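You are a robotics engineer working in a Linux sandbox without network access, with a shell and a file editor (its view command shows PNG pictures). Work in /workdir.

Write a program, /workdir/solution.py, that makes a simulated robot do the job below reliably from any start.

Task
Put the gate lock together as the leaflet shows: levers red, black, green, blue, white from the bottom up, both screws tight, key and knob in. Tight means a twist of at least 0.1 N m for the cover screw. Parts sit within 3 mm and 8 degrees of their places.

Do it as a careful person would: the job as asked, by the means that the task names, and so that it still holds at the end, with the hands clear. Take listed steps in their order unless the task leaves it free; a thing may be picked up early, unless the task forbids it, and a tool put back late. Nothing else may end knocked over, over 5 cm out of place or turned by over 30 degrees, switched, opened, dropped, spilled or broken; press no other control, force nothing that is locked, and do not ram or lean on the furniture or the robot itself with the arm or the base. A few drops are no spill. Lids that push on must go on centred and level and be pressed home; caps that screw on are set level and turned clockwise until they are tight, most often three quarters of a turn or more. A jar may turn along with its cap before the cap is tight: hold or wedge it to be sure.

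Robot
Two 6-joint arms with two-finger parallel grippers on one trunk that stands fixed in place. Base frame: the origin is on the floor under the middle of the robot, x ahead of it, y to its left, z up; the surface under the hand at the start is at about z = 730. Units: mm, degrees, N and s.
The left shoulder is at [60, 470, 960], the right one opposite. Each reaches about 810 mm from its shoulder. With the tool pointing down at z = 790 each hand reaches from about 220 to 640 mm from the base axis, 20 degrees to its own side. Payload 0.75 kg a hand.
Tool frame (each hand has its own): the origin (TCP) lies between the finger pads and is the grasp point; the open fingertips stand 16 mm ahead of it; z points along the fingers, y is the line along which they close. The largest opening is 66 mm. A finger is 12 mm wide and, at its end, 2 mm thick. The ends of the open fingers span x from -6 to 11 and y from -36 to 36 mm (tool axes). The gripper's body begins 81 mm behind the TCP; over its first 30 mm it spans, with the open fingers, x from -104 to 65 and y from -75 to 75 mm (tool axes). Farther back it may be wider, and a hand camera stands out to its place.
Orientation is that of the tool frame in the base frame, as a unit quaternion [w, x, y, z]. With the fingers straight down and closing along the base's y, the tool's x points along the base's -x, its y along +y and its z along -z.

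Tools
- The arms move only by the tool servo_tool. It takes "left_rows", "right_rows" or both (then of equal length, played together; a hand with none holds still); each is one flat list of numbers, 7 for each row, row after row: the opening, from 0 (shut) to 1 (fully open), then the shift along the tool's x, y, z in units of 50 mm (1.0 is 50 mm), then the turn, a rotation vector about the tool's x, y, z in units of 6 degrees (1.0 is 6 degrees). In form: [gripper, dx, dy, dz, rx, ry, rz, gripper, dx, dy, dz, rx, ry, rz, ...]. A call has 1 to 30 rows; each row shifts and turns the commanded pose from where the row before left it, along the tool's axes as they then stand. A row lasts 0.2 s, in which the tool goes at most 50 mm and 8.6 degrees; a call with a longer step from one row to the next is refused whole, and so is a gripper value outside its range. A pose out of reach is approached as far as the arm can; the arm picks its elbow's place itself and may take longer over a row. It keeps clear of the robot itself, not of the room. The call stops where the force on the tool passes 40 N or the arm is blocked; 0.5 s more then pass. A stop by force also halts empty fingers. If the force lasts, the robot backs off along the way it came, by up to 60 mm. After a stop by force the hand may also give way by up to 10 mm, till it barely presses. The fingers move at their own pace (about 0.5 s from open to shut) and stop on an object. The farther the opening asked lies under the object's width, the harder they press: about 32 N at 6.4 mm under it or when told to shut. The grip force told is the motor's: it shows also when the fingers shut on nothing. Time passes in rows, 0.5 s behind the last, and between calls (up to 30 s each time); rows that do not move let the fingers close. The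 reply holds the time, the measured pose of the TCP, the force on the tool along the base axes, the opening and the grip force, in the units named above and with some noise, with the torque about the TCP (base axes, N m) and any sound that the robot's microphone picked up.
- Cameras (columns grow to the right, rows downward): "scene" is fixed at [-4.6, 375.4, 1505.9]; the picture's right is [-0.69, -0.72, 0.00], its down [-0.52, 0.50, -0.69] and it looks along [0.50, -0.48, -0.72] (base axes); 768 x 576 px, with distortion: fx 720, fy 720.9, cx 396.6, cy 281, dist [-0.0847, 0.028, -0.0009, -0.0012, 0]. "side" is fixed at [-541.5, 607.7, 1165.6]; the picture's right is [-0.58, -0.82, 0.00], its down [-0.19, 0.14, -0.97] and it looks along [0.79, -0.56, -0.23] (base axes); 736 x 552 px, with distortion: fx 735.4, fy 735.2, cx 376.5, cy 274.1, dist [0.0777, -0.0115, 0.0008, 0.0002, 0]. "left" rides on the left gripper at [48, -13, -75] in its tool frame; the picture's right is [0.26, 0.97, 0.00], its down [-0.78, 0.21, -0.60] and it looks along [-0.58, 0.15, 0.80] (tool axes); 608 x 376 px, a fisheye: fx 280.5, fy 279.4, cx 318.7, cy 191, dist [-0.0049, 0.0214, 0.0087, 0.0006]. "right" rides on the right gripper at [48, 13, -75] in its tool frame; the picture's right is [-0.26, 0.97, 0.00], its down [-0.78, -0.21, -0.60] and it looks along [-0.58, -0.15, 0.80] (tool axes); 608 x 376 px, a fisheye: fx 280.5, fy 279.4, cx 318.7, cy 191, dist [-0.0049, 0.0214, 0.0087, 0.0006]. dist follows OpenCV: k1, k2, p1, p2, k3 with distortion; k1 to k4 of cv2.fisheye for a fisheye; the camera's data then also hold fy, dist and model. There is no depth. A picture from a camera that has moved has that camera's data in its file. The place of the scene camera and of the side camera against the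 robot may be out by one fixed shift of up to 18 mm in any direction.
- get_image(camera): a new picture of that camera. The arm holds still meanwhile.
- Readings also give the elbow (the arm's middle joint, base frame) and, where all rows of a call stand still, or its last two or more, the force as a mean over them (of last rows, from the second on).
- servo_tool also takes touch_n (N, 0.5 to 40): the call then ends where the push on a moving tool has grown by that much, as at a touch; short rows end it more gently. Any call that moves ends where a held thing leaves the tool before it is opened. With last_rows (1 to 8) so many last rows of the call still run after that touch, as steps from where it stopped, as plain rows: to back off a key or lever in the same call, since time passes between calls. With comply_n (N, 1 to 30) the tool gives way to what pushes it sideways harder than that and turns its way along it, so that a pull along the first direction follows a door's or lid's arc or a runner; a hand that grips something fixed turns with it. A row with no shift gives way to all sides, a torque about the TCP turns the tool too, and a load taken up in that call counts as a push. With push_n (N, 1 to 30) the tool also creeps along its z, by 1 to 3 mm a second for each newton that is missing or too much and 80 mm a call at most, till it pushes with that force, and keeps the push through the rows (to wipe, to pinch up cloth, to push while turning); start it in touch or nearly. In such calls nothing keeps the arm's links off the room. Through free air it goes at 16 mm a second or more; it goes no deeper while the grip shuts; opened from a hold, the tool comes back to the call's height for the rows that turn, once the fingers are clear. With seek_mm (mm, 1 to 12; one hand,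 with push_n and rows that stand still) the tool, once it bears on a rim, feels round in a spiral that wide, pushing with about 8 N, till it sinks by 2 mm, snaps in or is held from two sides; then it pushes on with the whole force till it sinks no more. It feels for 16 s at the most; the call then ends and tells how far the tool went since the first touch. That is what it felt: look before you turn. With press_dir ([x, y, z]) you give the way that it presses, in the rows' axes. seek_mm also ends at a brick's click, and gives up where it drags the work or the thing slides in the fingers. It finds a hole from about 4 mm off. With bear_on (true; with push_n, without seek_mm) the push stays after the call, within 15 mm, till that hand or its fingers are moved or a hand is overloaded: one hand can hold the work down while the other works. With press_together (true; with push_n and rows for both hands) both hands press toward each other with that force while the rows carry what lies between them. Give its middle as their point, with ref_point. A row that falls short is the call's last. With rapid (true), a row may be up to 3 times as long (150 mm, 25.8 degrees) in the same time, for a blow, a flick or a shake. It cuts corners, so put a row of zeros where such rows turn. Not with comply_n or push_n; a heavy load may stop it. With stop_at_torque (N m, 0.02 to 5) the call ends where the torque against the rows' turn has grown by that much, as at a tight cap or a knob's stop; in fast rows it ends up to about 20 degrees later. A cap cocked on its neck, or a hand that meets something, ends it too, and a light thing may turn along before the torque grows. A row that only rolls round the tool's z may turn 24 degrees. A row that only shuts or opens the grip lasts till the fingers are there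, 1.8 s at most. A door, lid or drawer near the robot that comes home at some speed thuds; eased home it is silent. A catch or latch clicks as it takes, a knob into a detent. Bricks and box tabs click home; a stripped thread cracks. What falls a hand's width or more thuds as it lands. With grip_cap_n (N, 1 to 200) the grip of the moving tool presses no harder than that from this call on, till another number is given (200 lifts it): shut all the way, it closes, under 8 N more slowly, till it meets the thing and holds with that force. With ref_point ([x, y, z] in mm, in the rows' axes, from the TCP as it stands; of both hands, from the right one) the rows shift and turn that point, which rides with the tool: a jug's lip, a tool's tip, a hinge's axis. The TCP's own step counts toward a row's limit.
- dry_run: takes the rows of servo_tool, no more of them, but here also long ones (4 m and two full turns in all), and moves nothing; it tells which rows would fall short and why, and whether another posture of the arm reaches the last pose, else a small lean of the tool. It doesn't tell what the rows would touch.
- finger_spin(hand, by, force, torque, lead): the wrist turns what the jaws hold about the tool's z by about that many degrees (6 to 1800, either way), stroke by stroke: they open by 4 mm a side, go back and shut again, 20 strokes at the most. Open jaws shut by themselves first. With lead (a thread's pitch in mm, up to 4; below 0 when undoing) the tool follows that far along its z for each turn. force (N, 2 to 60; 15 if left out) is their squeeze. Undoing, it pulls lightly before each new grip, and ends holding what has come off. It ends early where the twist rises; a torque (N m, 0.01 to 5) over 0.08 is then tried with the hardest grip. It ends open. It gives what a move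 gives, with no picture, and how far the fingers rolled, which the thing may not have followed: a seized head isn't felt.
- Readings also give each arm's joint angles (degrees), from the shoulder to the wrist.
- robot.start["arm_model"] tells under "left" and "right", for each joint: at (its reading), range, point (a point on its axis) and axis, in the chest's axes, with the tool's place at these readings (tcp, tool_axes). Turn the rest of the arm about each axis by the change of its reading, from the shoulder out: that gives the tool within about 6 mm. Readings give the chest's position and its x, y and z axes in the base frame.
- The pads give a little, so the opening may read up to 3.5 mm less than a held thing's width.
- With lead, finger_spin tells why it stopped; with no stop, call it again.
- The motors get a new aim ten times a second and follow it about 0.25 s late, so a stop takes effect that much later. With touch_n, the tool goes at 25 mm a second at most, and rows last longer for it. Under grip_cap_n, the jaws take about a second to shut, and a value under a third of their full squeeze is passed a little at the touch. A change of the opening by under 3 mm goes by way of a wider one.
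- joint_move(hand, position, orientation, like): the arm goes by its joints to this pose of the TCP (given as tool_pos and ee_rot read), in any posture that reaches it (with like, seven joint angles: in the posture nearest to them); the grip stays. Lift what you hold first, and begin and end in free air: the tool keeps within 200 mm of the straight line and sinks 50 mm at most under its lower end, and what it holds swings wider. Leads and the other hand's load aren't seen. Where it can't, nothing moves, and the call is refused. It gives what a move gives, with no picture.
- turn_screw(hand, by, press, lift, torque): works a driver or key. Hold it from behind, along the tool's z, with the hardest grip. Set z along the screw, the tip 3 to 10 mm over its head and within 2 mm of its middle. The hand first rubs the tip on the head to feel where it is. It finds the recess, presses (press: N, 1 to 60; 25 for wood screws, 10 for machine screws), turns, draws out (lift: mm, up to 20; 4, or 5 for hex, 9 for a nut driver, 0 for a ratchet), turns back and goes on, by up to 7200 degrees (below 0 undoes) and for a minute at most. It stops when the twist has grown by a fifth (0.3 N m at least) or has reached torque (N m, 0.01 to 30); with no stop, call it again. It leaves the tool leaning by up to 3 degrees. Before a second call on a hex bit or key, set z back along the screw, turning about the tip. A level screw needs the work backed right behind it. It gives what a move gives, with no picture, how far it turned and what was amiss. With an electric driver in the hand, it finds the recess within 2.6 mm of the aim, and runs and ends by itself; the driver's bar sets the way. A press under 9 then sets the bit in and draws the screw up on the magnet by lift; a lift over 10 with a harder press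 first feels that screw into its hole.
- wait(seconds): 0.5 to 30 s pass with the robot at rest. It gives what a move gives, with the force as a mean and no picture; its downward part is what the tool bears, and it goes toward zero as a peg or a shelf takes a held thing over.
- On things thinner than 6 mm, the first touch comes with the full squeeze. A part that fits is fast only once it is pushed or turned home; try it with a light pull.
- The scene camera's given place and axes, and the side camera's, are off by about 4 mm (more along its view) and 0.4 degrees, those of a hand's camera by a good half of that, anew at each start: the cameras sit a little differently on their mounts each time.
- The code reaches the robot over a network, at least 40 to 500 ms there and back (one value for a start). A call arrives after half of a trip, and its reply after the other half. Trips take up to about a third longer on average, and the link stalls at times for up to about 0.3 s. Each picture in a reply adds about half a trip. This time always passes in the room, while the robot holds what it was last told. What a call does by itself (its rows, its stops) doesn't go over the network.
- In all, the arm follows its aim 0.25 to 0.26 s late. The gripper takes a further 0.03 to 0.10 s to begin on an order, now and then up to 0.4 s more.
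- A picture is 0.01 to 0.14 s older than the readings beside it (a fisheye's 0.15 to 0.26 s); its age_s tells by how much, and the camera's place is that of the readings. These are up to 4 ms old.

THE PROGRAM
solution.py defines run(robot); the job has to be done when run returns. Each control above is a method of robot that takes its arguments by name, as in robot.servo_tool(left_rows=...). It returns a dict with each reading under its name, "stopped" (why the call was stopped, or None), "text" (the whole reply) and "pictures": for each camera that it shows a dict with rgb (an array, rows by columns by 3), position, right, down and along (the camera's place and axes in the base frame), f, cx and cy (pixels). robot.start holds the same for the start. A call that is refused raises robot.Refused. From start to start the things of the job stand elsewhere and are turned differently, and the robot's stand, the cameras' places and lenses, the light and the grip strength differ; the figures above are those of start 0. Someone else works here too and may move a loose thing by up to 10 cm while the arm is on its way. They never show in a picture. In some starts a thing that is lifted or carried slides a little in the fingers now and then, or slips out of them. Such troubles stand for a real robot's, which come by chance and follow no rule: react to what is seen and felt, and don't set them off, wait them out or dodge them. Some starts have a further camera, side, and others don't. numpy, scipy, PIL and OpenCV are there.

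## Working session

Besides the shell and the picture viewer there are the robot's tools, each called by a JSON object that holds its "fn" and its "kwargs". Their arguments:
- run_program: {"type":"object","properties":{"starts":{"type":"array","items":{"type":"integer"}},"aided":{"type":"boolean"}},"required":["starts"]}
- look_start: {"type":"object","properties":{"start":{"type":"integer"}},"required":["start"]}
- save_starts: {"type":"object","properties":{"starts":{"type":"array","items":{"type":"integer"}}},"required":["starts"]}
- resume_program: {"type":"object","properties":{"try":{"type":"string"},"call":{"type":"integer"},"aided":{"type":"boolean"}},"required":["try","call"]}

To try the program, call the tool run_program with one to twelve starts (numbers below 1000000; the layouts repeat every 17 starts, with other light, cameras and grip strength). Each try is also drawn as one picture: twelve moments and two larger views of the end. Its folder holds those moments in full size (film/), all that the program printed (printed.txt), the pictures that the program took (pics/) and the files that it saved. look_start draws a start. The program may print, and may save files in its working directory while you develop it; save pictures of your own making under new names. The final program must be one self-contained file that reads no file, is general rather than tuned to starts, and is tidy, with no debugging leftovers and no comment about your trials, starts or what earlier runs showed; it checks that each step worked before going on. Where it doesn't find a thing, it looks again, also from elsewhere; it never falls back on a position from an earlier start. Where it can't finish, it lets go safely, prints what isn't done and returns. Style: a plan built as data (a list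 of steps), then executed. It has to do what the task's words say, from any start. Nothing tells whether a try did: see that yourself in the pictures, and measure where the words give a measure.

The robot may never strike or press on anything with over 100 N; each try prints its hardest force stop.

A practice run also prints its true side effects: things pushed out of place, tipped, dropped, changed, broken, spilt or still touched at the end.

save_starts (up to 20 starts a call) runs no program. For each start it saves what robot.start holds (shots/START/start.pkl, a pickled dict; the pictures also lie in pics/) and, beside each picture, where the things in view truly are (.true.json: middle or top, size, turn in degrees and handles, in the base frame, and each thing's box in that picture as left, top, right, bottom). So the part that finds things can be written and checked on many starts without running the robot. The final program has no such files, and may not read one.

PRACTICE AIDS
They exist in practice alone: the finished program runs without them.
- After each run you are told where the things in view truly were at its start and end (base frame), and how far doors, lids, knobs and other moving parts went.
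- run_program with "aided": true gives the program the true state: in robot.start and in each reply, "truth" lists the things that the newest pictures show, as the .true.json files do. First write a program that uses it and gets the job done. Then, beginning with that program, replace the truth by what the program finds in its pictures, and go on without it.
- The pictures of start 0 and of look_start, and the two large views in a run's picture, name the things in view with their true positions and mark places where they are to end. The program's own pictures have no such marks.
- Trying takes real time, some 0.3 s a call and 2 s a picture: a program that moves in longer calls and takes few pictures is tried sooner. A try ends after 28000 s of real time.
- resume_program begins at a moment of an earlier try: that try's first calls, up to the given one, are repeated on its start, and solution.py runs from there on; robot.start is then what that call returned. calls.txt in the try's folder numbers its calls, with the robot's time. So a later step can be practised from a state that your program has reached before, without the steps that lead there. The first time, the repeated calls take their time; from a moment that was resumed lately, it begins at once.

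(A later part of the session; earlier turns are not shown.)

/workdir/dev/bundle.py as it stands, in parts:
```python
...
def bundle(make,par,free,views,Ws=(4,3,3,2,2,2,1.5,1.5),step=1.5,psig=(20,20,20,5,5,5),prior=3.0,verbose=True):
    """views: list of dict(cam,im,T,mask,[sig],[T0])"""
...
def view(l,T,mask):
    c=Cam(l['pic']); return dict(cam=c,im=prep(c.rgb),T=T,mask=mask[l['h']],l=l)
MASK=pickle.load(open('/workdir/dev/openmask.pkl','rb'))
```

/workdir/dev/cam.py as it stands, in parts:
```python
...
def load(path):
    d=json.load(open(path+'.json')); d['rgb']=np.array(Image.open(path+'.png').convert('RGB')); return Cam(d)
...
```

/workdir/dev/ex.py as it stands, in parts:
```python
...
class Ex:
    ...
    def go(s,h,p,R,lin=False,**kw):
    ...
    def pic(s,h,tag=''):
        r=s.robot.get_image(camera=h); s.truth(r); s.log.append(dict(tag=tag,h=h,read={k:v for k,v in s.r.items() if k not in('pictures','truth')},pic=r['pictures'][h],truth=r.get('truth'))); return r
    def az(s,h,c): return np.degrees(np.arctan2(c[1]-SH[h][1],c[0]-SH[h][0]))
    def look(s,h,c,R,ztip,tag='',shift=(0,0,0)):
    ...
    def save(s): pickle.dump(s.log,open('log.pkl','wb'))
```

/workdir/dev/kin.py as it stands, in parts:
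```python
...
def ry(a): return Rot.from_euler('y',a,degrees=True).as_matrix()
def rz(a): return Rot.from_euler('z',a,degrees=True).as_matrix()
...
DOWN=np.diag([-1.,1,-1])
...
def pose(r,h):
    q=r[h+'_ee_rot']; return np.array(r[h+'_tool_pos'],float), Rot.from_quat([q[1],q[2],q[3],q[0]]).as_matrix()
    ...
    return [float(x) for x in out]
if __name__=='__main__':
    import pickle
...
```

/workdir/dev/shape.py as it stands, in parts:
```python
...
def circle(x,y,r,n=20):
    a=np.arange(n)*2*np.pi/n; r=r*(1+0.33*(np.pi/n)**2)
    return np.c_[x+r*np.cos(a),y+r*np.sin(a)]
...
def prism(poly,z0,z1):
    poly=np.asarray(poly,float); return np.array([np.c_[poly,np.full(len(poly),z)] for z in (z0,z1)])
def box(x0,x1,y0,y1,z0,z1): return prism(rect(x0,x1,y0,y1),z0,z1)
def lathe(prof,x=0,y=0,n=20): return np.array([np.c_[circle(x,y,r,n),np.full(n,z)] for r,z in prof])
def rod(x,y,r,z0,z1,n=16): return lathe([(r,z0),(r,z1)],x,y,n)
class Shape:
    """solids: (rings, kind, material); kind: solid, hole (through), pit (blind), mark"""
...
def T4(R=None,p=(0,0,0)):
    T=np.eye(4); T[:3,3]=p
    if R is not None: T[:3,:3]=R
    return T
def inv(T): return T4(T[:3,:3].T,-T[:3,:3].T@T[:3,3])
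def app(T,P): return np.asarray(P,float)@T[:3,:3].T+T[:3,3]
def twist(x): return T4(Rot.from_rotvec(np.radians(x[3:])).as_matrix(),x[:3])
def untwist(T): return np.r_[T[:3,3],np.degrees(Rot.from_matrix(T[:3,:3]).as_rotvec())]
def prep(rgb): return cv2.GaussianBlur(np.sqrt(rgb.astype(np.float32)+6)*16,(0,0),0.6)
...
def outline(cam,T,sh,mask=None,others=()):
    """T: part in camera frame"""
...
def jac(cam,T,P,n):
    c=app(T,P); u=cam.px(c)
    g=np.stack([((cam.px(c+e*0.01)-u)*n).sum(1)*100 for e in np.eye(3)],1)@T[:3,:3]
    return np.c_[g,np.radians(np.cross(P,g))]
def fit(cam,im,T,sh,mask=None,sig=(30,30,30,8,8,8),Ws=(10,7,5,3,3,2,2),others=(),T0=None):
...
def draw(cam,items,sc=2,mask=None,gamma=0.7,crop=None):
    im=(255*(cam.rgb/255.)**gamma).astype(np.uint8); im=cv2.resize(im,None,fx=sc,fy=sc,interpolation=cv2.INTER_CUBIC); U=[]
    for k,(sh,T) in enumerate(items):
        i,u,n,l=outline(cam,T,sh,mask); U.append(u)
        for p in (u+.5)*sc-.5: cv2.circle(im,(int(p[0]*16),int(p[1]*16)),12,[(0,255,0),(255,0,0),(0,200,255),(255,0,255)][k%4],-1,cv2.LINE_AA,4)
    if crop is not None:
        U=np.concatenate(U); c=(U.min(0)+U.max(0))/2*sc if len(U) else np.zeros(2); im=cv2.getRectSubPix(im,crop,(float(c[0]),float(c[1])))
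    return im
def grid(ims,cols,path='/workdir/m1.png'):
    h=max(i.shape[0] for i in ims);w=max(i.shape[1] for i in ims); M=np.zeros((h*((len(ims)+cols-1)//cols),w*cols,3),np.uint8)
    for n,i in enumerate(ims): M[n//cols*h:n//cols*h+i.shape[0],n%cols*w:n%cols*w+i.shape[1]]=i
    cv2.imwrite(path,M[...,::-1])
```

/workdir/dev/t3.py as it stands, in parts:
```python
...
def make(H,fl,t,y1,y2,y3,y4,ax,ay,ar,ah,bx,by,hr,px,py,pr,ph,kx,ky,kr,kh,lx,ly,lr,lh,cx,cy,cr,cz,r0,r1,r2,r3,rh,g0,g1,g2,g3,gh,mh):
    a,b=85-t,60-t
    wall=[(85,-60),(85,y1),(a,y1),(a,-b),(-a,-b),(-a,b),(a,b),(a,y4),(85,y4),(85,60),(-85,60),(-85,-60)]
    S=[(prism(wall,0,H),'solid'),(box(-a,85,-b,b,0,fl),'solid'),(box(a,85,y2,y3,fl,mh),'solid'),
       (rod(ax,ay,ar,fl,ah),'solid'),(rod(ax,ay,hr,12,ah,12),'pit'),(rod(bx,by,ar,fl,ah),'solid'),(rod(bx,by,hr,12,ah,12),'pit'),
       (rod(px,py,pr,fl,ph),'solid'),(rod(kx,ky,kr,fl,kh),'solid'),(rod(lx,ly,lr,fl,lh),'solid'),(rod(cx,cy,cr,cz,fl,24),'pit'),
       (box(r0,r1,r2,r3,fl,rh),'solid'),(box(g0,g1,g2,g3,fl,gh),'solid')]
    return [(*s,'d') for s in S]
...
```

View /workdir/m1.png

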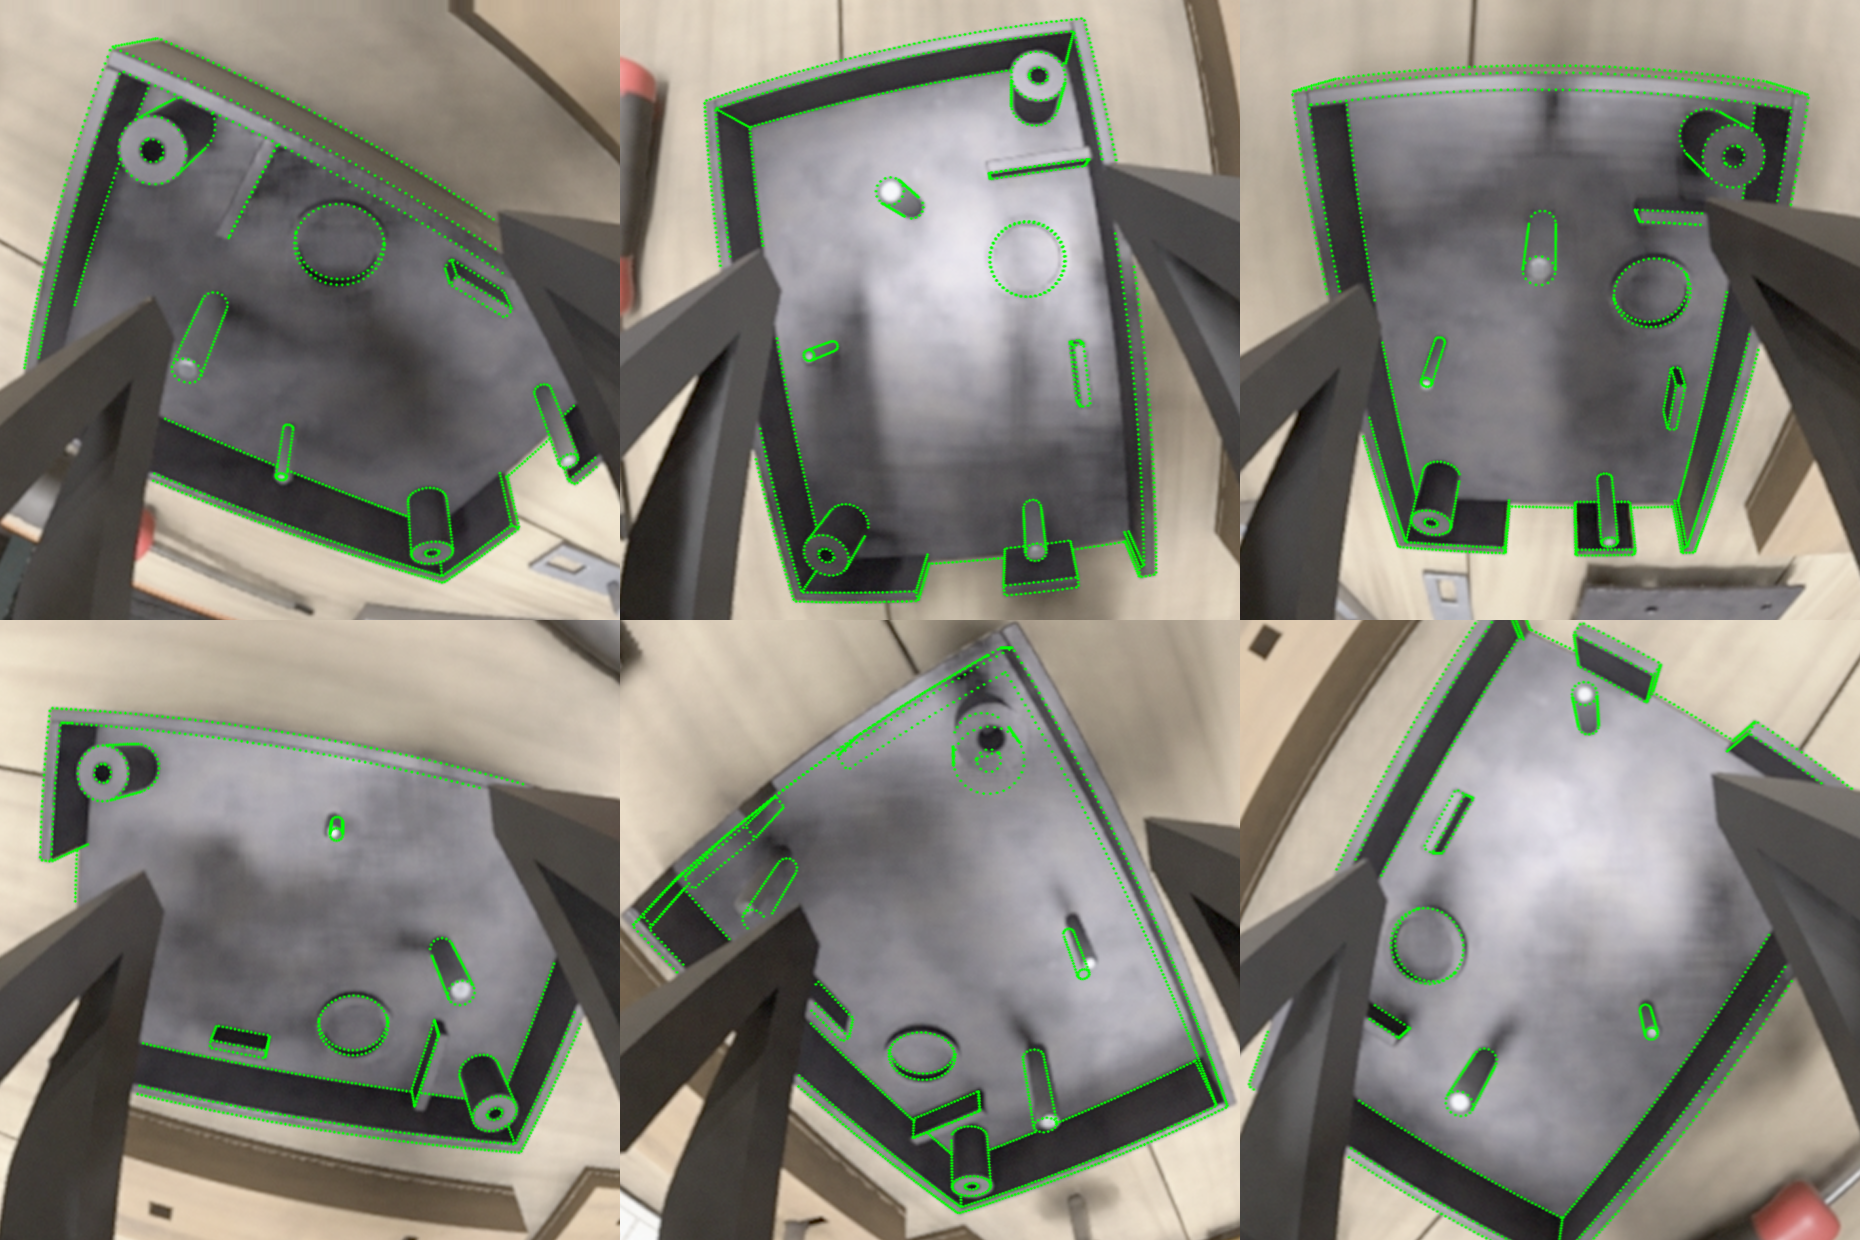

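```bash
cd /workdir/dev; cat >> shape.py <<'EOF'
def response(im,gmin=3.0):
    """edge response per direction (12 bins), at three spreads"""
    gx=cv2.Sobel(im,cv2.CV_32F,1,0,scale=1/8); gy=cv2.Sobel(im,cv2.CV_32F,0,1,scale=1/8)
    xx,yy,xy=(gx*gx).mean(2),(gy*gy).mean(2),(gx*gy).mean(2)
    m=np.sqrt((xx-yy)**2+4*xy*xy); th=np.arctan2(2*xy,xx-yy); s=m/(m+gmin**2)
    E=np.stack([s*np.maximum(0,np.cos(th-k*np.pi/6))**2 for k in range(12)]).astype(np.float32)
    out=[]
    for r in (4,2,0):
        k=cv2.getStructuringElement(cv2.MORPH_ELLIPSE,(r+1,r+1))
        out.append(np.stack([cv2.GaussianBlur(cv2.dilate(e,k),(0,0),0.5+r*0.5) for e in E]))
    return out
def search(cam,im,E,T,sh,mask,sig,n=3000,keep=4,rng=np.random.default_rng(0),others=(),fsig=None):
    sig=np.array(sig,float); i,u,nn,l=outline(cam,T,sh,mask,others)
    if len(i)<8: return T,0,0,None
    k=rng.permutation(len(i))[:160]; i,u,nn,l=i[k],u[k],nn[k],l[k]
    Ju=jac(cam,T,sh.P[i],np.array([1.,0])); Jv=jac(cam,T,sh.P[i],np.array([0,1.]))
    b=np.round(np.arctan2(nn[:,1],nn[:,0])*12/np.pi).astype(int)%12; H,W=im.shape[:2]
    def score(X,e):
        U=np.clip(u[:,0]+X@Ju.T+.5,0,W-1).astype(int); V=np.clip(u[:,1]+X@Jv.T+.5,0,H-1).astype(int)
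        return e[b,V,U]@l/l.sum()-0.004*((X/sig)**2).sum(1)
    Jn=Ju*nn[:,:1]+Jv*nn[:,1:]; G=Jn.T@Jn/len(l)
    X=rng.normal(size=(n,6))*sig; X=X[np.argsort(-score(X,E[0]))[:40]]
    for e,px in((E[0],3),(E[0],2),(E[1],1.5),(E[1],1),(E[2],0.6)):
        C=np.linalg.cholesky(np.linalg.inv(G*3/px**2+np.diag(2/sig**2)))
        Y=X[:,None]+rng.normal(size=(len(X),40,6))@C.T; Y[:,0]=X
        s=score(Y.reshape(-1,6),e).reshape(len(X),-1); X=Y[np.arange(len(X)),s.argmax(1)][np.argsort(-s.max(1))]
    pick=[]
    for x in X:
        if all((x-y)@G@(x-y)>2 for y in pick): pick.append(x)
    res=[fit(cam,im,T@twist(x),sh,mask,sig if fsig is None else fsig,(4,3,2,2),others,T0=T) for x in pick[:keep]]
    return max(res,key=lambda r:r[1])
EOF
cat > models0.py <<'EOF'
from shape import *
def case():
    wall=[(85,-60),(85,-16),(81,-16),(81,-56),(-81,-56),(-81,56),(81,56),(81,54.6),(85,54.6),(85,60),(-85,60),(-85,-60)]
    S=[(prism(wall,0,28.8),'solid'),(box(-81,85,-56,56,0,4),'solid'),(box(81,85,12,35,4,28.8),'solid'),
       (rod(-68,43,7.6,4,29),'solid'),(rod(-68,43,2.6,12,29,12),'pit'),(rod(66,-43,7.6,4,29),'solid'),(rod(66,-43,2.6,12,29,12),'pit'),
       (lathe([(3.9,4),(3.9,35),(2.7,37)],-40,-2,16),'solid'),(rod(1.5,-36,1.9,4,27,12),'solid'),(lathe([(3,4),(3,34.5),(1.8,36.5)],66,23,12),'solid'),(rod(-17.5,32,12,0.6,4,24),'pit'),
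       (box(-48,-44.7,24.4,55.5,4,14),'solid'),(box(10.5,30,41.7,44.8,4,14),'solid')]
    return [(*s,'d') for s in S]
EOF
cat > t4.py <<'EOF'
from bundle import *; from models0 import *
L=pickle.load(open('../runs/004_start2/log.pkl','rb'))
sh=Shape(case(),2.5); W=T4(rz(-85),[452,-247,730]); D=[]
for k,l in enumerate(L):
    if l['h']!='right': continue
    c=Cam(l['pic']); T=inv(T4(c.R,c.p))@W
    if outline(c,T,sh,MASK['right'])[3].sum()<900: continue
    im=prep(c.rgb); T,s,g,H=search(c,im,response(im),T,sh,MASK['right'],(5,5,4,2,2,2),fsig=(30,30,30,8,8,8))
    E=W@inv(T)@inv(T4(c.R,c.p)); p,R=pose(l['read'],'right')
    if s>0.55: print(k,round(s,2),(app(E,p)-p).round(1),untwist(E)[3:].round(1),np.round(l['read']['right_joint angles']).astype(int)); D.append((k,T,H))
pickle.dump(D,open('caseD.pkl','wb'))
EOF
time python3 t4.py
```

```text
0 0.65 [-0.7 -4.5 -1.3] [1.8 2.  0.8] [ 31  51   0  40   0  89 161]
1 0.69 [-1.1 -3.8 -1.9] [ 1.6  1.6 -0.3] [ 30  42   0  78   0  61 161]
2 0.76 [ 3.2 -2.1 -3.2] [ 1.5  0.8 -0.2] [ 23  25   0 115  47  19 112]
3 0.74 [ 4.3 -1.  -0.6] [ 2.   0.7 -0.1] [18 32  0 99 40 50 73]
4 0.69 [ 1.4 -4.4 -2.3] [ 1.3  1.9 -0.2] [ 35  35   0  88   0  56 105]
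5 0.61 [ 3.7 -3.1 -2.5] [ 1.1  2.1 -0.3] [36 30  0 99  0 52 56]
6 0.69 [ 4.8 -0.8 -1.9] [ 0.2  1.7 -1.1] [ 33  13   0 128  -2  23   4]
7 0.74 [ 3.2  1.8 -1.7] [ 0.9  2.6 -0.6] [31 35  0 89  0 70  1]
8 0.7 [ 2.2  1.7 -2.3] [ 1.1  1.8 -0.4] [ 25  28   0 104   0  50 -54]
9 0.69 [-0.8  1.4 -2.7] [ 1.4  1.5 -0.3] [  23   30    0   96    0   53 -107]
10 0.81 [-0.3 -5.  -5.9] [ 0.3  1.6 -1.2] [ 40  30   0 103 -40  49 -72]
11 0.8 [ 2.9 -7.5 -5.7] [ 0.2  0.9 -1.3] [  33   25    0  117  -47   16 -114]
12 0.68 [-1.6 -1.9 -2.2] [ 1.5  1.5 -0.2] [  26   38    0   82    0   60 -164]
13 0.62 [-1.4 -1.8 -0.7] [2.2 0.1 0.8] [  -6   54    0   32    1   93 -166]
14 0.65 [-0.1  0.2 -2.1] [ 1.9  0.7 -0.1] [  -2   45    0   72    0   64 -163]
17 0.68 [ 1.1  2.4 -2.5] [ 1.7  0.5 -0.4] [  -4   37    0   86   -1   57 -104]
22 0.77 [ 1.7 -4.5 -2.9] [ 2.8  0.8 -0.3] [  6  40   0  79   0  60 105]
23 0.69 [ 5.3 -2.  -0.7] [ 2.2 -0.4 -0.1] [-10  40   0  89  37  54  76]
24 0.65 [ 2.6 -2.1 -4.9] [ 1.8  0.  -0.3] [ -5  28   0 108  41  20 118]
25 0.68 [-0.7 -1.7 -2.8] [ 2.   0.9 -0.1] [  1  44   0  71   0  64 161]
26 0.63 [-0.9 -0.8 -3.3] [2.1 0.9 0.1] [  1  28   0  80   0  71 162]
27 0.67 [-1.2 -2.2 -3. ] [ 1.8  0.5 -0.7] [  0  26   0 109   0  45 161]
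28 0.69 [ 6.4 -2.7 -3.2] [ 1.5 -0.7 -0.5] [ -9  16   0 137  92  15  63]
34 0.61 [ 3.9  1.4 -3.6] [ 1.3  1.  -0.8] [ -5  17   0 127   0  37 -54]
35 0.63 [ 2.1  2.2 -3.2] [ 1.4  0.7 -0.6] [  -8   19    0  120    0   40 -108]
37 0.58 [ 5.4 -9.8 -4.2] [-0.1  0.2 -1.1] [  4  16   0 138 -99  12 -59]
39 0.65 [ 0.3 -4.4 -3.5] [ 0.5  1.4 -1.1] [  10  -18    0  148  -27   24 -137]
42 0.65 [ 3.2  0.8 -3. ] [ 0.9  0.9 -0.8] [  2   7   0 143   1  29 -57]
49 0.8 [-0.7 -4.2 -2.2] [0.9 2.3 0. ] [ 44  27   0  83  -1  70 162]
51 0.69 [ 4.3 -0.6 -2.3] [ 1.7  0.4 -0.5] [ 34  13   0 138  83  15  72]
52 0.8 [ 4.6  0.5 -1.2] [ 1.6  0.9 -0.5] [ 28  20   0 123  46  44  60]
53 0.67 [ 2.2 -1.1 -2.5] [ 0.   1.9 -1.3] [ 50  21   0 115   0  44 107]
54 0.67 [ 3.4 -3.2 -0.8] [ 0.6  2.2 -0.7] [ 51  16   0 124  -1  41  60]
55 0.64 [ 3.1  1.2 -2.3] [-0.4  1.  -1.5] [ 47  -1   0 151  -4  15   9]
56 0.67 [ 1.7  1.8 -1.4] [ 0.4  2.2 -0.9] [ 44  20   0 116   0  58   2]
57 0.74 [ 0.4  1.4 -1.6] [ 0.6  1.6 -0.7] [ 36  13   0 129   0  39 -56]
58 0.76 [ 1.9 -5.3 -1.5] [2.1 1.  0.3] [ 25  38   0  68  16  48 146]
59 0.75 [ 2.6 -5.5 -1. ] [ 2.2  0.9 -0.1] [ 25  41   0  72  19  40 143]
60 0.73 [ 1.2 -5.9 -4.9] [ 1.2  1.3 -0.8] [  32   41    0   76  -18   38 -145]
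61 0.79 [-0.6 -3.8 -4.5] [ 1.4  1.6 -0.2] [  32   47    0   57  -18   64 -122]
62 0.71 [ 2.6  2.7 -2.1] [1.7 1.8 0.2] [ 19  42   0  68  10  68 -74]
63 0.73 [ 6.8 -3.1 -2.3] [ 0.2  1.4 -1. ] [ 35   9   0 126 -12  15  16]
64 0.77 [ 6.3 -0.5 -2.4] [ 0.6  2.4 -0.4] [32 25  0 97 -1 42  4]
65 0.71 [ 4.  -0.7 -1. ] [ 0.5  2.  -0.3] [ 48   5   0 117  -3  43   7]
66 0.67 [ 4.1 -0.9 -1.9] [ 0.5  1.6 -0.4] [ 45  22   0 105  -1  37   3]
67 0.8 [ 0.6  3.2 -0.5] [ 1.   1.4 -0. ] [ 32  36   0  80  11  60 -76]
68 0.58 [-1.7 -3.  -5.1] [ 0.2  1.7 -0.3] [  45   42    0   71  -19   57 -118]
real	0m10.196s
user	0m17.195s
sys	0m1.408s
```

```bash
cd /workdir/dev; cat > t5.py <<'EOF'
from bundle import *; from models0 import *
from scipy.optimize import least_squares
L=pickle.load(open('../runs/004_start2/log.pkl','rb')); D=pickle.load(open('caseD.pkl','rb'))
h='right'
rows_=[]
for k,T,H in D:
    l=L[k]; c=Cam(l['pic']); p,R=pose(l['read'],h); j=np.array(l['read'][h+'_joint angles'])
    rows_.append((k,T,np.linalg.cholesky(np.linalg.inv(np.linalg.inv(H)+np.diag([.1,.1,.1,.1,.1,.1])**2)).T,T4(c.R,c.p),j,T4(R,p)))
M=[untwist(inv(r[5])@r[3]) for r in rows_]; print('mount',np.mean(M,0).round(2),np.std(M,0).round(2))
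Mt=inv(rows_[0][5])@rows_[0][3]
def grav(j):
    # height of forearm, hand centre derivative by joints
    def z(j):
        p,R=fk(h,j); w=p-200*R[:,2]; return np.array([(p-110*R[:,2]+R[:,0]*10)[2],w[2]])
    return np.array([(z(j+e*.01)-z(j))/.01 for e in np.eye(7)])
G=[grav(r[4]) for r in rows_]
def res(x,mode,raw=False):
    out=[]
    W=T4(rz(-85+x[12]),[452+x[13],-247+x[14],730])
    for (k,T,Lw,Tc,j,Tt),g in zip(rows_,G):
        d=np.zeros(7); d[[0,1,3,4,5,6]]=x[:6]
        if mode>0: d[[1,3,4,5]]+=x[15:19]*g[[1,3,4,5],0]/5
        if mode>1: d[[1,3,4,5]]+=x[19:23]*np.tanh(g[[1,3,4,5],0]*5)
        p,R=fk(h,j+d); p0,R0=fk(h,j)
        C=T4(R,p)@inv(T4(R0,p0))@Tc@twist(x[6:12])
        if mode>2: C=twist(np.r_[x[23:26],0,0,0])@T4(None,SH[h])@twist(np.r_[0,0,0,x[26:29]])@T4(None,-SH[h])@C
        e=untwist(inv(T)@inv(C)@W); out.append(e if raw else Lw@e)
    if raw: return np.array(out)
    return np.r_[np.concatenate(out),x[:6]/3,x[6:9]/2,x[9:12]/.3,x[12:15]/.3,x[15:]/2]
for mode,n in((0,15),(1,19),(2,23),(3,29)):
    r=least_squares(res,np.zeros(n),args=(mode,),loss='soft_l1'); e=res(r.x,mode,True)
    print(mode,round(r.cost),r.x.round(2),'\n   rms',(1.48*np.median(np.abs(e),0)).round(2),np.abs(e).max(0).round(1))
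EOF
time python3 t5.py
```

```text
mount [ 47.46  12.69 -74.71 -25.68 -33.36 100.76] [0.79 0.62 0.36 0.12 0.14 0.16]
0 369 [-0.76  0.18 -0.36  1.96  1.04 -0.93  0.79  0.98  4.03  0.16  0.04 -0.24
 -0.38 -1.87 -0.15] 
   rms [0.36 0.68 0.58 0.27 0.36 0.13] [3.  1.7 2.2 0.8 1.  0.7]
1 316 [-0.78  0.59 -0.5   1.94  1.06 -0.96  0.83  1.02  3.67  0.11  0.02 -0.21
 -0.38 -1.4  -0.15  0.2  -0.01  0.07  0.21] 
   rms [0.27 0.48 0.4  0.24 0.4  0.13] [2.6 1.4 2.  0.9 1.  0.7]
2 312 [-0.78  0.4  -0.33  1.94  1.06 -0.95  0.85  1.02  3.67  0.12  0.01 -0.23
 -0.38 -1.38 -0.15  0.19  0.02  0.86  0.15 -0.18  0.15 -0.09 -0.  ] 
   rms [0.27 0.49 0.38 0.24 0.39 0.14] [2.6 1.3 2.1 0.9 1.  0.7]
3 234 [-0.52 -0.1  -0.13  1.93  1.07 -0.97  0.93  1.05  3.66  0.11 -0.02 -0.22
 -0.36 -0.04  0.01  0.06  0.07  0.91  0.34  0.04  0.06 -0.09 -0.01  3.04
 -0.62 -0.77  0.17  0.4  -0.23] 
   rms [0.22 0.44 0.39 0.23 0.15 0.12] [2.6 1.3 2.1 0.7 0.8 0.7]
real	0m35.663s
user	0m35.450s
sys	0m0.189s
```

```bash
cd /workdir/dev; cat > rect.py <<'EOF'
from bundle import *; from models0 import *
X=np.array([-0.52,-0.1,-0.13,1.93,1.07,-0.97,0.93,1.05,3.66,0.11,-0.02,-0.22])
def calcam(l):
    h=l['h']; c=Cam(l['pic']); C=T4(c.R,c.p)
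    if h=='right':
        j=np.array(l['read'][h+'_joint angles']); d=np.zeros(7); d[[0,1,3,4,5,6]]=X[:6]; d[5]+=0.25
        p,R=fk(h,j+d); p0,R0=fk(h,j); C=T4(R,p)@inv(T4(R0,p0))@C@twist(X[6:])
        C=twist([3.04,-.62,-.77,0,0,0])@T4(None,SH[h])@twist([0,0,0,.17,.4,-.23])@T4(None,-SH[h])@C
    return C
def rectify(c,T,z,ext,ppm,gamma=0.7,tick=10,plane='z'):
    xs=np.arange(ext[0],ext[1],1/ppm); ys=np.arange(ext[3],ext[2],-1/ppm); A,B=np.meshgrid(xs,ys); Z=np.full_like(A,z)
    P=np.stack({'z':[A,B,Z],'y':[A,Z,B],'x':[Z,A,B]}[plane],-1)
    u=c.px(app(T,P)).astype(np.float32); im=cv2.remap((255*(c.rgb/255.)**gamma).astype(np.uint8),u[...,0],u[...,1],cv2.INTER_CUBIC)
    for x in range(int(np.ceil(ext[0]/tick))*tick,ext[1],tick):
        for y in range(int(np.ceil(ext[2]/tick))*tick,ext[3],tick):
            cv2.circle(im,(int((x-ext[0])*ppm),int((ext[3]-y)*ppm)),1,(255,0,0) if x and y else (0,255,0),-1)
        if x%(2*tick)==0: cv2.putText(im,str(x),(int((x-ext[0])*ppm)-8,12),0,.4,(0,0,255))
    for y in range(int(np.ceil(ext[2]/tick))*tick,ext[3],tick): cv2.putText(im,str(y),(2,int((ext[3]-y)*ppm)+4),0,.4,(0,0,255))
    return im
L=pickle.load(open('/workdir/runs/004_start2/log.pkl','rb'))
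def rv(k,W,z,ext,ppm,**kw): return rectify(Cam(L[k]['pic']),inv(calcam(L[k]))@W,z,ext,ppm,**kw)
Wb=T4(rz(-87),[414,-476,730]); Wl=T4(rz(-70),[331,-428,730]); Wc=T4(rz(89),[541,-464,744]); Wd=T4(rz(-99),[319,-235,745])
if __name__=='__main__':
    e=(-90,90,-25,25)
    ims=[rv(29,Wb,3,e,5),rv(29,Wb,24,e,5),rv(46,Wl,22,e,5),rv(44,Wl,22,e,5),rv(42,Wl,0,e,5),rv(46,Wl,10,e,5),rv(51,Wd,0,(-110,110,-30,30),4),rv(52,Wd,0,(-110,110,-30,30),4)]
    grid(ims,2); a=cv2.imread('/workdir/m1.png')
    b=np.concatenate([rv(k,Wc,3,(-90,90,-65,65),3.3)[...,::-1] for k in(15,19,22)],1)
    M=np.zeros((a.shape[0]+b.shape[0],1800,3),np.uint8); M[:a.shape[0],:a.shape[1]]=a; M[a.shape[0]:,:b.shape[1]]=b; cv2.imwrite('/workdir/m1.png',M)
EOF
python3 rect.py
```

```text
(no output)
```

View /workdir/m1.png

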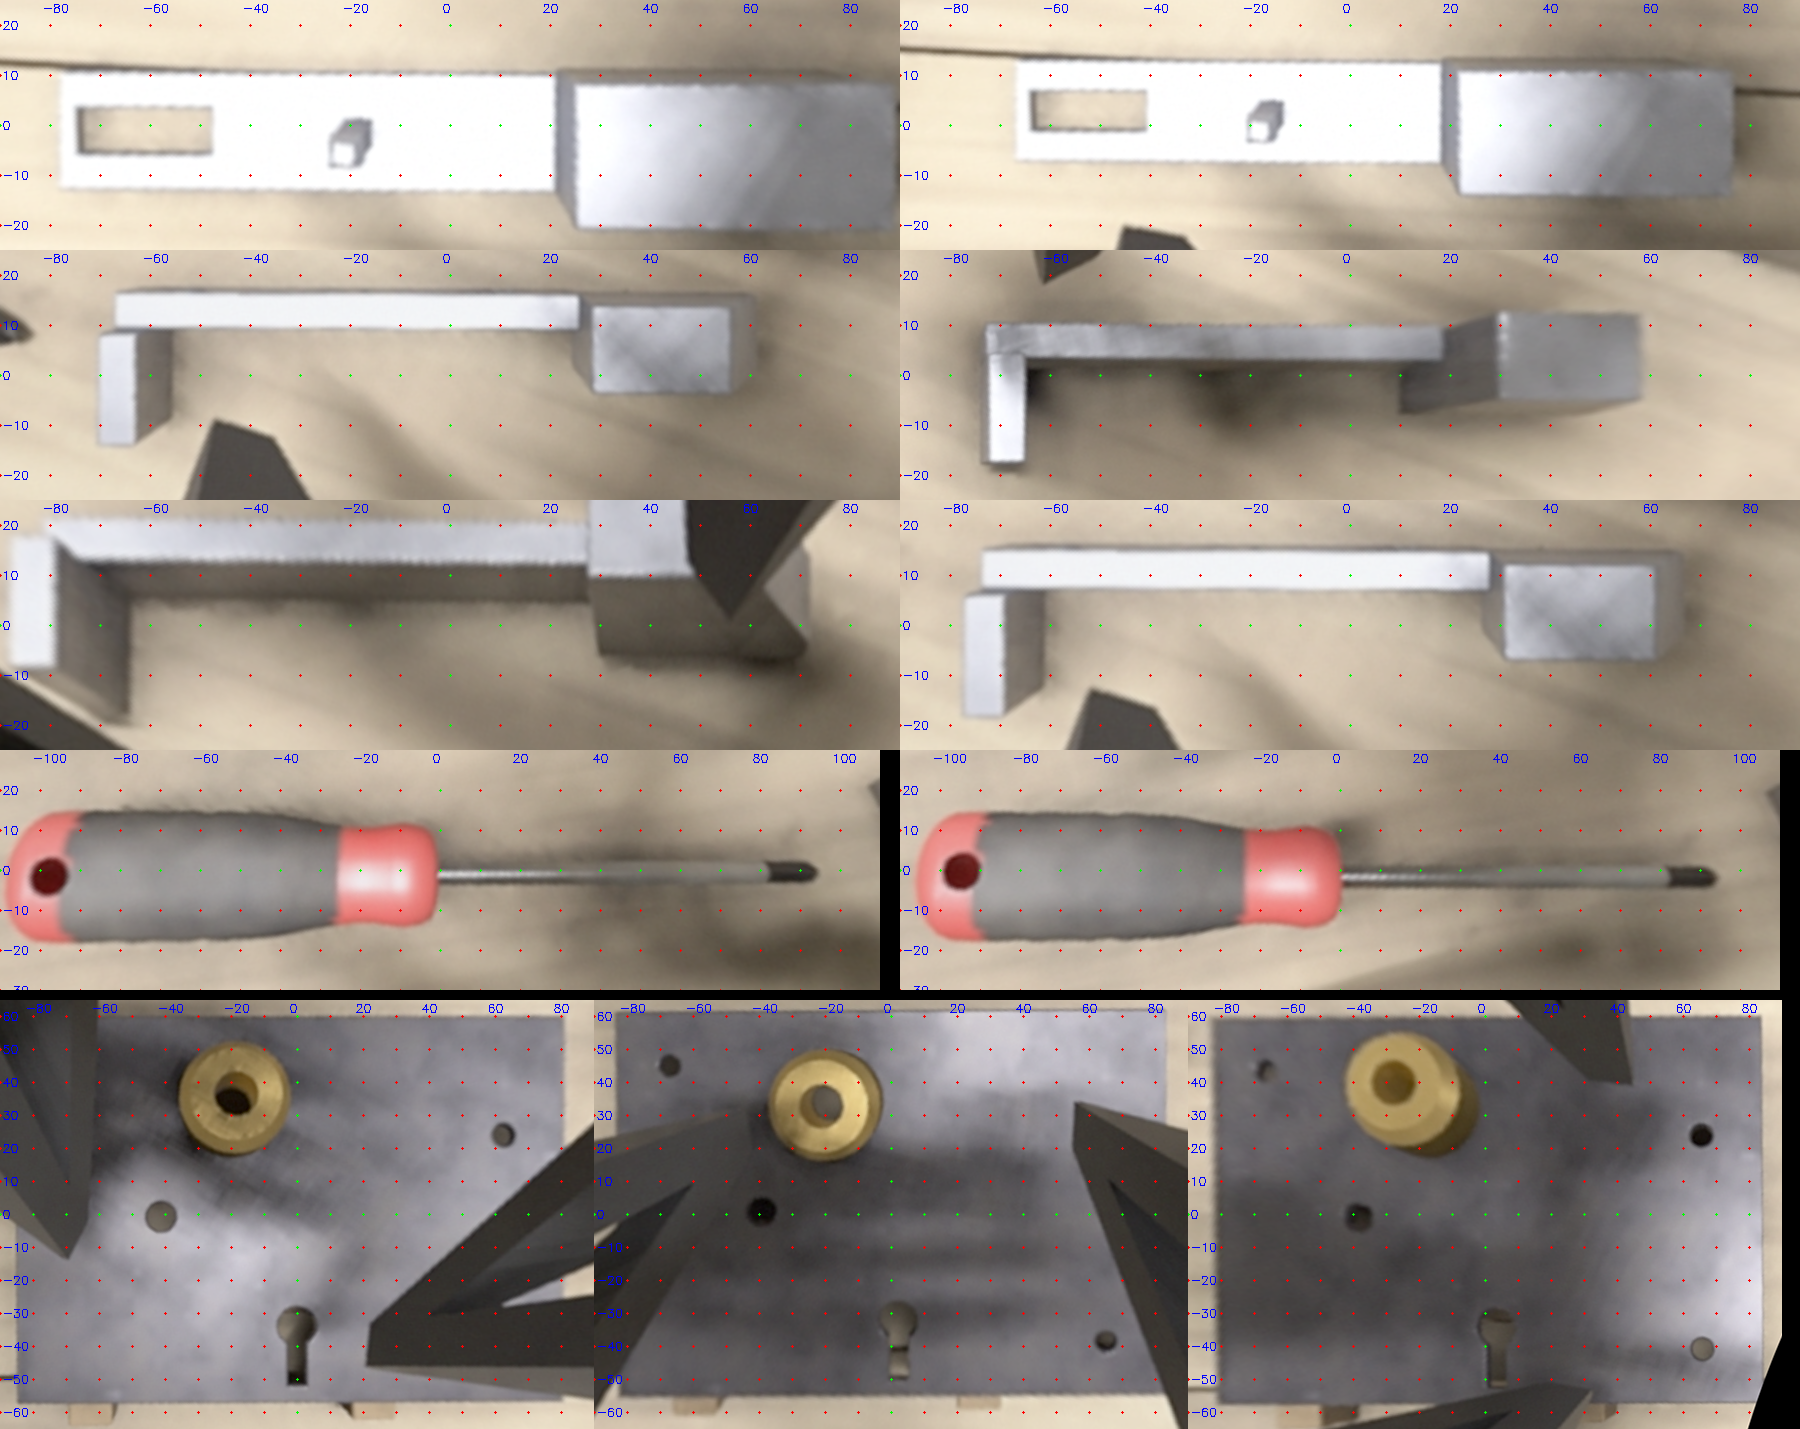

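```bash
cd /workdir/dev; cat > t6.py <<'EOF'
from rect import *
def bolt(x1,w,tw,tt,hh,s0,s1,sw,px,py,pa,pb,ph):
    return [(box(x1,78,-w,w,0,hh),'solid','s'),(box(-78,x1,-tw,tw,0,tt),'solid','s'),(box(s0,s1,-sw,sw,0,tt),'hole','s'),(box(px-pa,px+pa,py-pb,py+pb,tt,ph),'solid','s')]
pb=dict(x1=22,w=13,tw=12,tt=4,hh=24,s0=-74,s1=-47,sw=4.7,px=-18,py=0,pa=2.5,pb=2.5,ph=25)
def latch(x1,y0,y1,hh,xb,zb,b0,b1,bh,f1,f0,fh):
    head=prism([(x1,0),(72,0),(72,zb),(xb,hh),(x1,hh)],-y1,-y0)[...,[0,2,1]]*[1,-1,1]
    return [(head,'solid','s'),(box(-72,x1,b0,b1,0,bh),'solid','s'),(box(-72,f1,f0,b0,0,fh),'solid','s')]
pl=dict(x1=29,y0=-2,y1=16,hh=24,xb=57,zb=5,b0=8.5,b1=16,bh=10,f1=-64,f0=-16,fh=20)
def cover(t,cx,cy,cr,ch,c2,c3,hr,ax,ay,ar,bx,by,px,py,pr,lx,ly,lr,kx,ky,kr,kw,kl):
    a0=np.arcsin(kw/kr); a=np.linspace(-np.pi/2+a0,1.5*np.pi-a0,16)
    kh=np.r_[np.c_[kx+kr*np.cos(a),ky+kr*np.sin(a)],[(kx-kw,kl),(kx+kw,kl)]]
    return [(box(-85,85,-60,60,0,t),'solid','d'),(lathe([(cr,t),(cr,c2),(c3,ch)],cx,cy,24),'solid','b'),(rod(cx,cy,hr,0,ch),'hole','b'),(rod(ax,ay,ar,0,t,12),'hole','d'),(rod(bx,by,ar,0,t,12),'hole','d'),(rod(px,py,pr,0,t,12),'hole','d'),(rod(lx,ly,lr,0,t,12),'hole','d'),(prism(kh,0,t),'hole','d')]
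pc=dict(t=3,cx=-18,cy=32,cr=16,ch=15,c2=12,c3=13,hr=6,ax=-68,ay=43,ar=3.3,bx=66,by=-43,px=-40,py=-2,pr=4.5,lx=66,ly=23,lr=3.5,kx=2,ky=-36,kr=5.8,kw=3,kl=-53)
ims=[]
for make,par,W,ks,show in((bolt,pb,Wb,range(26,49),(29,34,32)),(latch,pl,Wl,range(26,49),(42,44,46)),(cover,pc,Wc,range(13,39),(15,19,22))):
    sh=Shape(make(**par),2); V=[]
    for k in ks:
        v=view(L[k],inv(calcam(L[k]))@W,MASK); v['k']=k
        if outline(v['cam'],v['T'],sh,v['mask'])[3].sum()<400: continue
        v['T0']=v['T']; v['sig']=(2,2,1,.5,.5,1)
        v['T'],s,_,_=search(v['cam'],v['im'],response(v['im']),v['T'],sh,v['mask'],v['sig'],n=500); V.append(v)
    par,sh=bundle(make,par,list(par),V,Ws=(6,5,4,3,3,2,2,2,1.5,1.5))
    print(np.median([untwist(inv(v['T0'])@v['T']) for v in V],0).round(2))
    ims+=[draw(v['cam'],[(sh,v['T'])],2,v['mask'],crop=(600,440),gamma=0.7) for v in V if v['k'] in show]
grid(ims,3)
EOF
python3 t6.py
```

```text
x1=21.87, w=12.47, tw=11.52, tt=3.35, hh=24.44, s0=-74.93, s1=-47.38, sw=4.96, px=-18.17, py=0.08, pa=2.79, pb=2.82, ph=22.22
scores [0.7, 0.71, 0.8, 0.71, 0.64, 0.66, 0.76, 0.55, 0.78, 0.76, 0.85, 0.89, 0.79, 0.74, 0.77, 0.76, 0.74, 0.75, 0.8, 0.77, 0.81]
[ 0.43 -2.24 -1.78 -0.13  0.2  -0.46]
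x1=29.97, y0=-4.42(~0.4), y1=13.09(~0.4), hh=23.06, xb=57.61, zb=4.12, b0=6.35(~0.4), b1=13.81(~0.4), bh=11.05, f1=-64.45, f0=-17.08(~0.4), fh=17.20
scores [0.77, 0.78, 0.71, 0.79, 0.77, 0.81, 0.8, 0.68, 0.68, 0.74, 0.72, 0.76, 0.9, 0.76, 0.71, 0.77, 0.7, 0.65, 0.81, 0.81, 0.8, 0.67]
[-0.4  -0.48 -1.26 -0.61  0.09 -0.24]
t=0.06, cx=-17.98, cy=32.05, cr=15.96, ch=12.68, c2=9.28, c3=13.12, hr=6.05, ax=-67.97, ay=43.15, ar=3.38, bx=66.04, by=-42.97, px=-40.05, py=-2.06, pr=4.54, lx=66.16, ly=22.85, lr=3.73, kx=2.05, ky=-36.32, kr=6.10, kw=3.12, kl=-54.54
scores [0.81, 0.77, 0.83, 0.82, 0.79, 0.71, 0.84, 0.85, 0.79, 0.79, 0.76, 0.79, 0.69, 0.81, 0.84, 0.79, 0.85, 0.85, 0.78, 0.8, 0.78, 0.81, 0.85, 0.82, 0.77]
[-0.46  2.02 -0.21  0.35 -0.01  0.36]
```

View /workdir/m1.png

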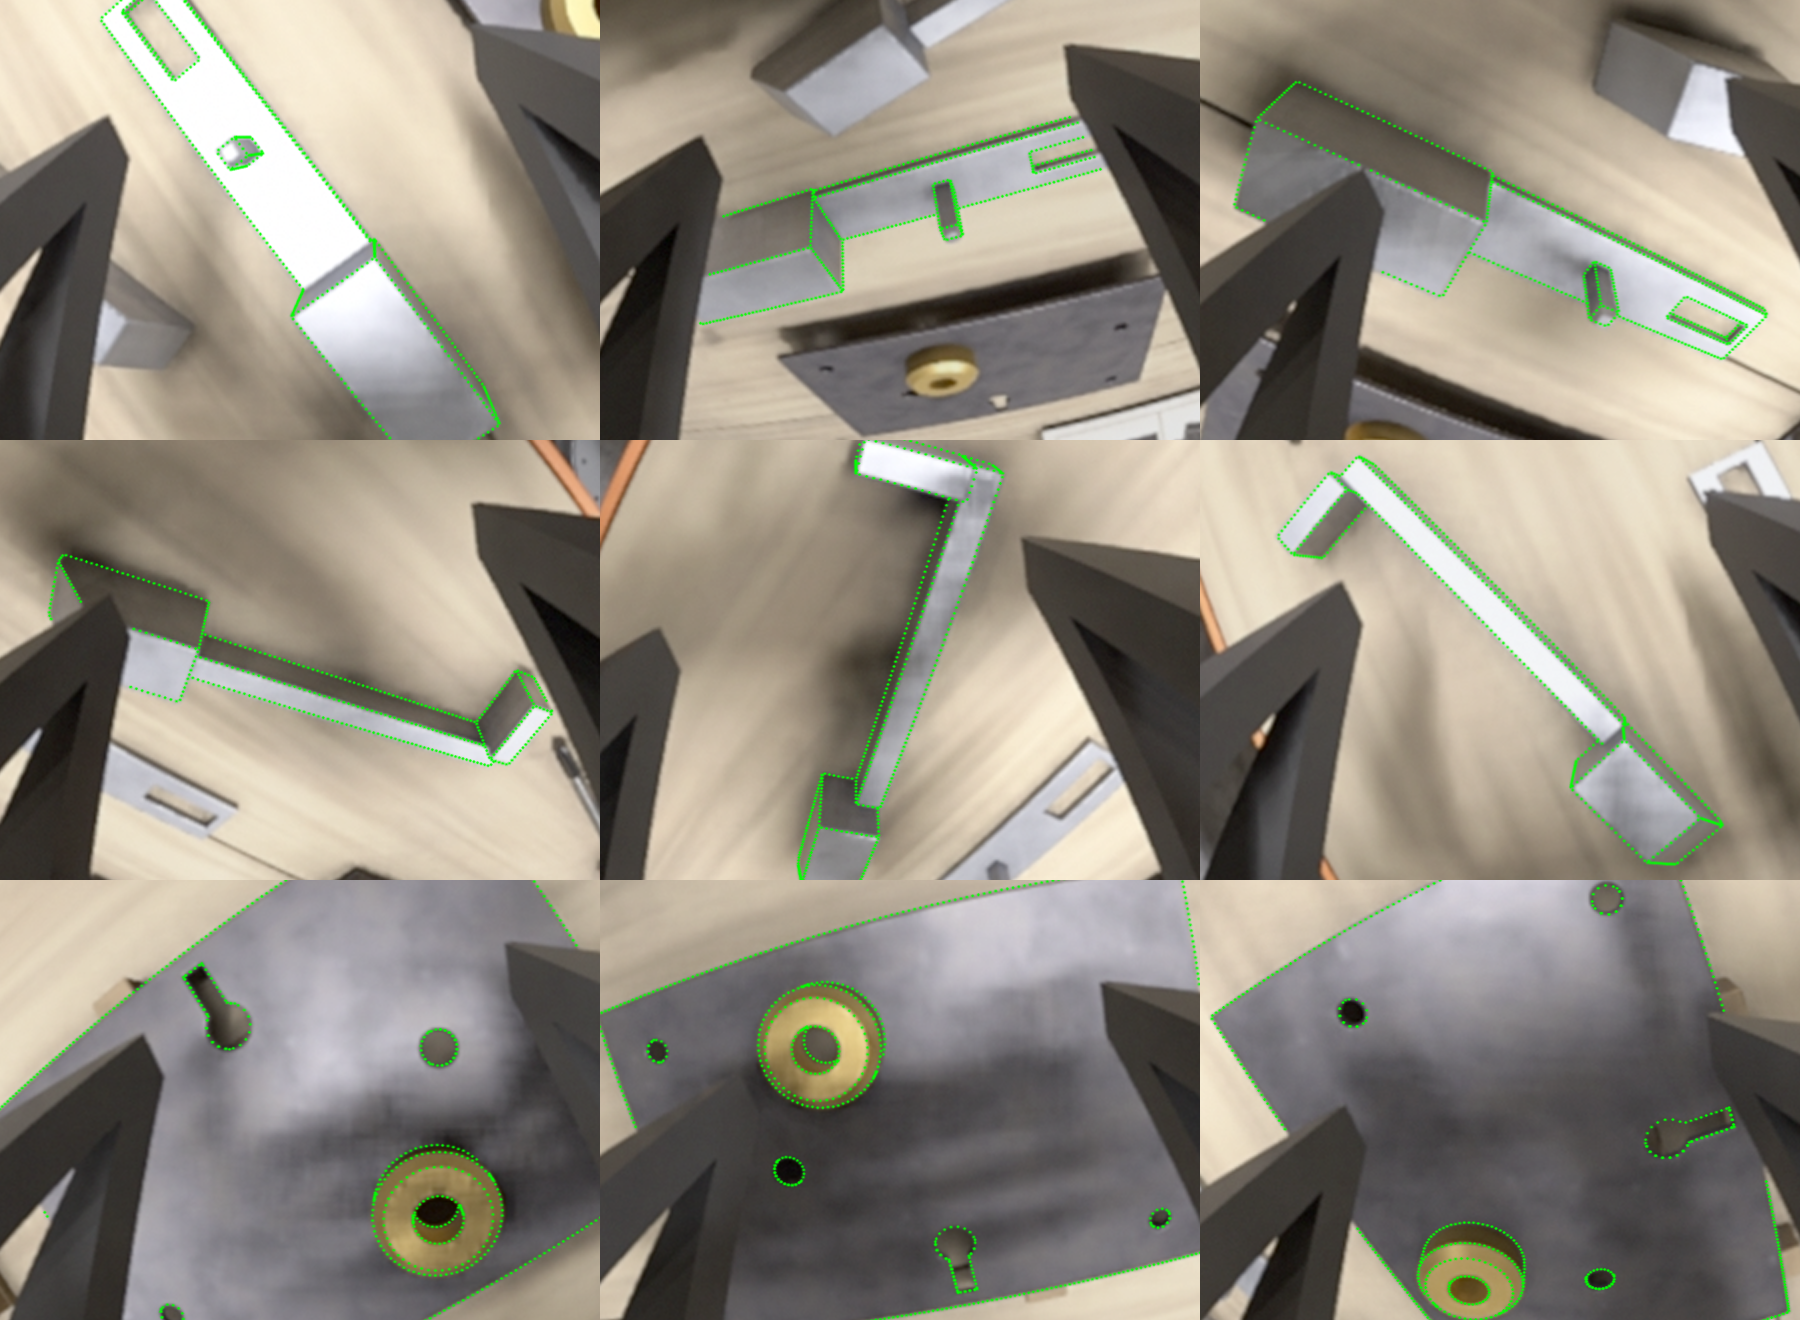

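```bash
cd /workdir; cat > solution.py <<'EOF'
import sys,time; sys.path.insert(0,'/workdir/dev')
from ex import *
def run(robot):
    e=Ex(robot); T=dict(e.T); t0=time.time()
    def orbit(h,c,ztip,tag,views):
        a=e.az(h,c); first=True
        p0,R0=pose(e.r,h); e.go(h,[p0[0],p0[1],max(p0[2],880)],R0)
        for yaw,tilt in views:
            R=rz(a+yaw)@ry(tilt)@DOWN
            if first:
                if not e.look(h,c,R,880,tag): continue
                first=False
            e.look(h,c,R,ztip,tag)
    if T['lock case']['centre'][1]>-100:
        # start 4
        V=[(-160,30),(-120,20),(-60,-10),(0,-25),(0,0),(60,-10),(130,20),(160,30)]
        e.go('right',[300,-300,950],DOWN)
        orbit('left',[556,271,735],770,'ring',V)
        orbit('left',[543,324,745],775,'screw',V[::-1])
        orbit('left',[470,219,745],775,'leverA',V)
        orbit('left',[370,219,745],775,'leverB',V[::-1])
        orbit('left',[493,140,745],775,'follower',V)
        orbit('left',[442,-16,745],795,'case',[(0,-25),(0,-15),(-160,30),(-130,20),(130,20),(160,30)])
    else:
        h='right'
        e.go('left',[300,350,950],DOWN)
        e.look(h,[452,-247,745],rz(30+150)@ry(10)@DOWN,800,'case')
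        def step(d,n=0,r=(0,0,0),pic=False,**kw):
            p0,R0=pose(e.r,h)
            e.r=robot.servo_tool(right_rows=[1.,*map(float,R0.T@np.array(d)/50),*map(float,R0.T@np.array(r)/6)]+[1,0,0,0,0,0,0]*n,**kw)
            p1,R1=pose(e.r,h); print(d,r,n,'->',(p1-p0).round(1),np.degrees(Rot.from_matrix(R1@R0.T).as_rotvec()).round(1),e.r[h+'_force'],e.r['time'])
            if pic: e.pic(h,'small')
        step((0,0,0)); step((0,0,0),5); step((0,0,0))
        for ax in np.eye(3):
            for a in (1,1,1,1,-1,-1,-1,-1,-1,-1,-1,3,-3,5): step(tuple(int(k) for k in ax*a),pic=(a in(3,-3,5)))
        for a in (1,1,1,-1,-1,-1,-1): step((0,0,0),r=(0,0,a))
        for a in (1,1,1,-1,-1,-1,-1): step((0,0,0),r=(a,0,0))
        p0,_=pose(e.r,h); e.r=robot.wait(seconds=3); print('wait',pose(e.r,h)[0]-p0); step((0,0,0))
        for a in (20,20,-20,-20): step((0,0,a),pic=True); step((0,0,0))
        for a in (20,-20): step((a,0,0),pic=True); step((0,0,0))
    e.save(); print('real',time.time()-t0)
EOF
```

```text
(no output)
```

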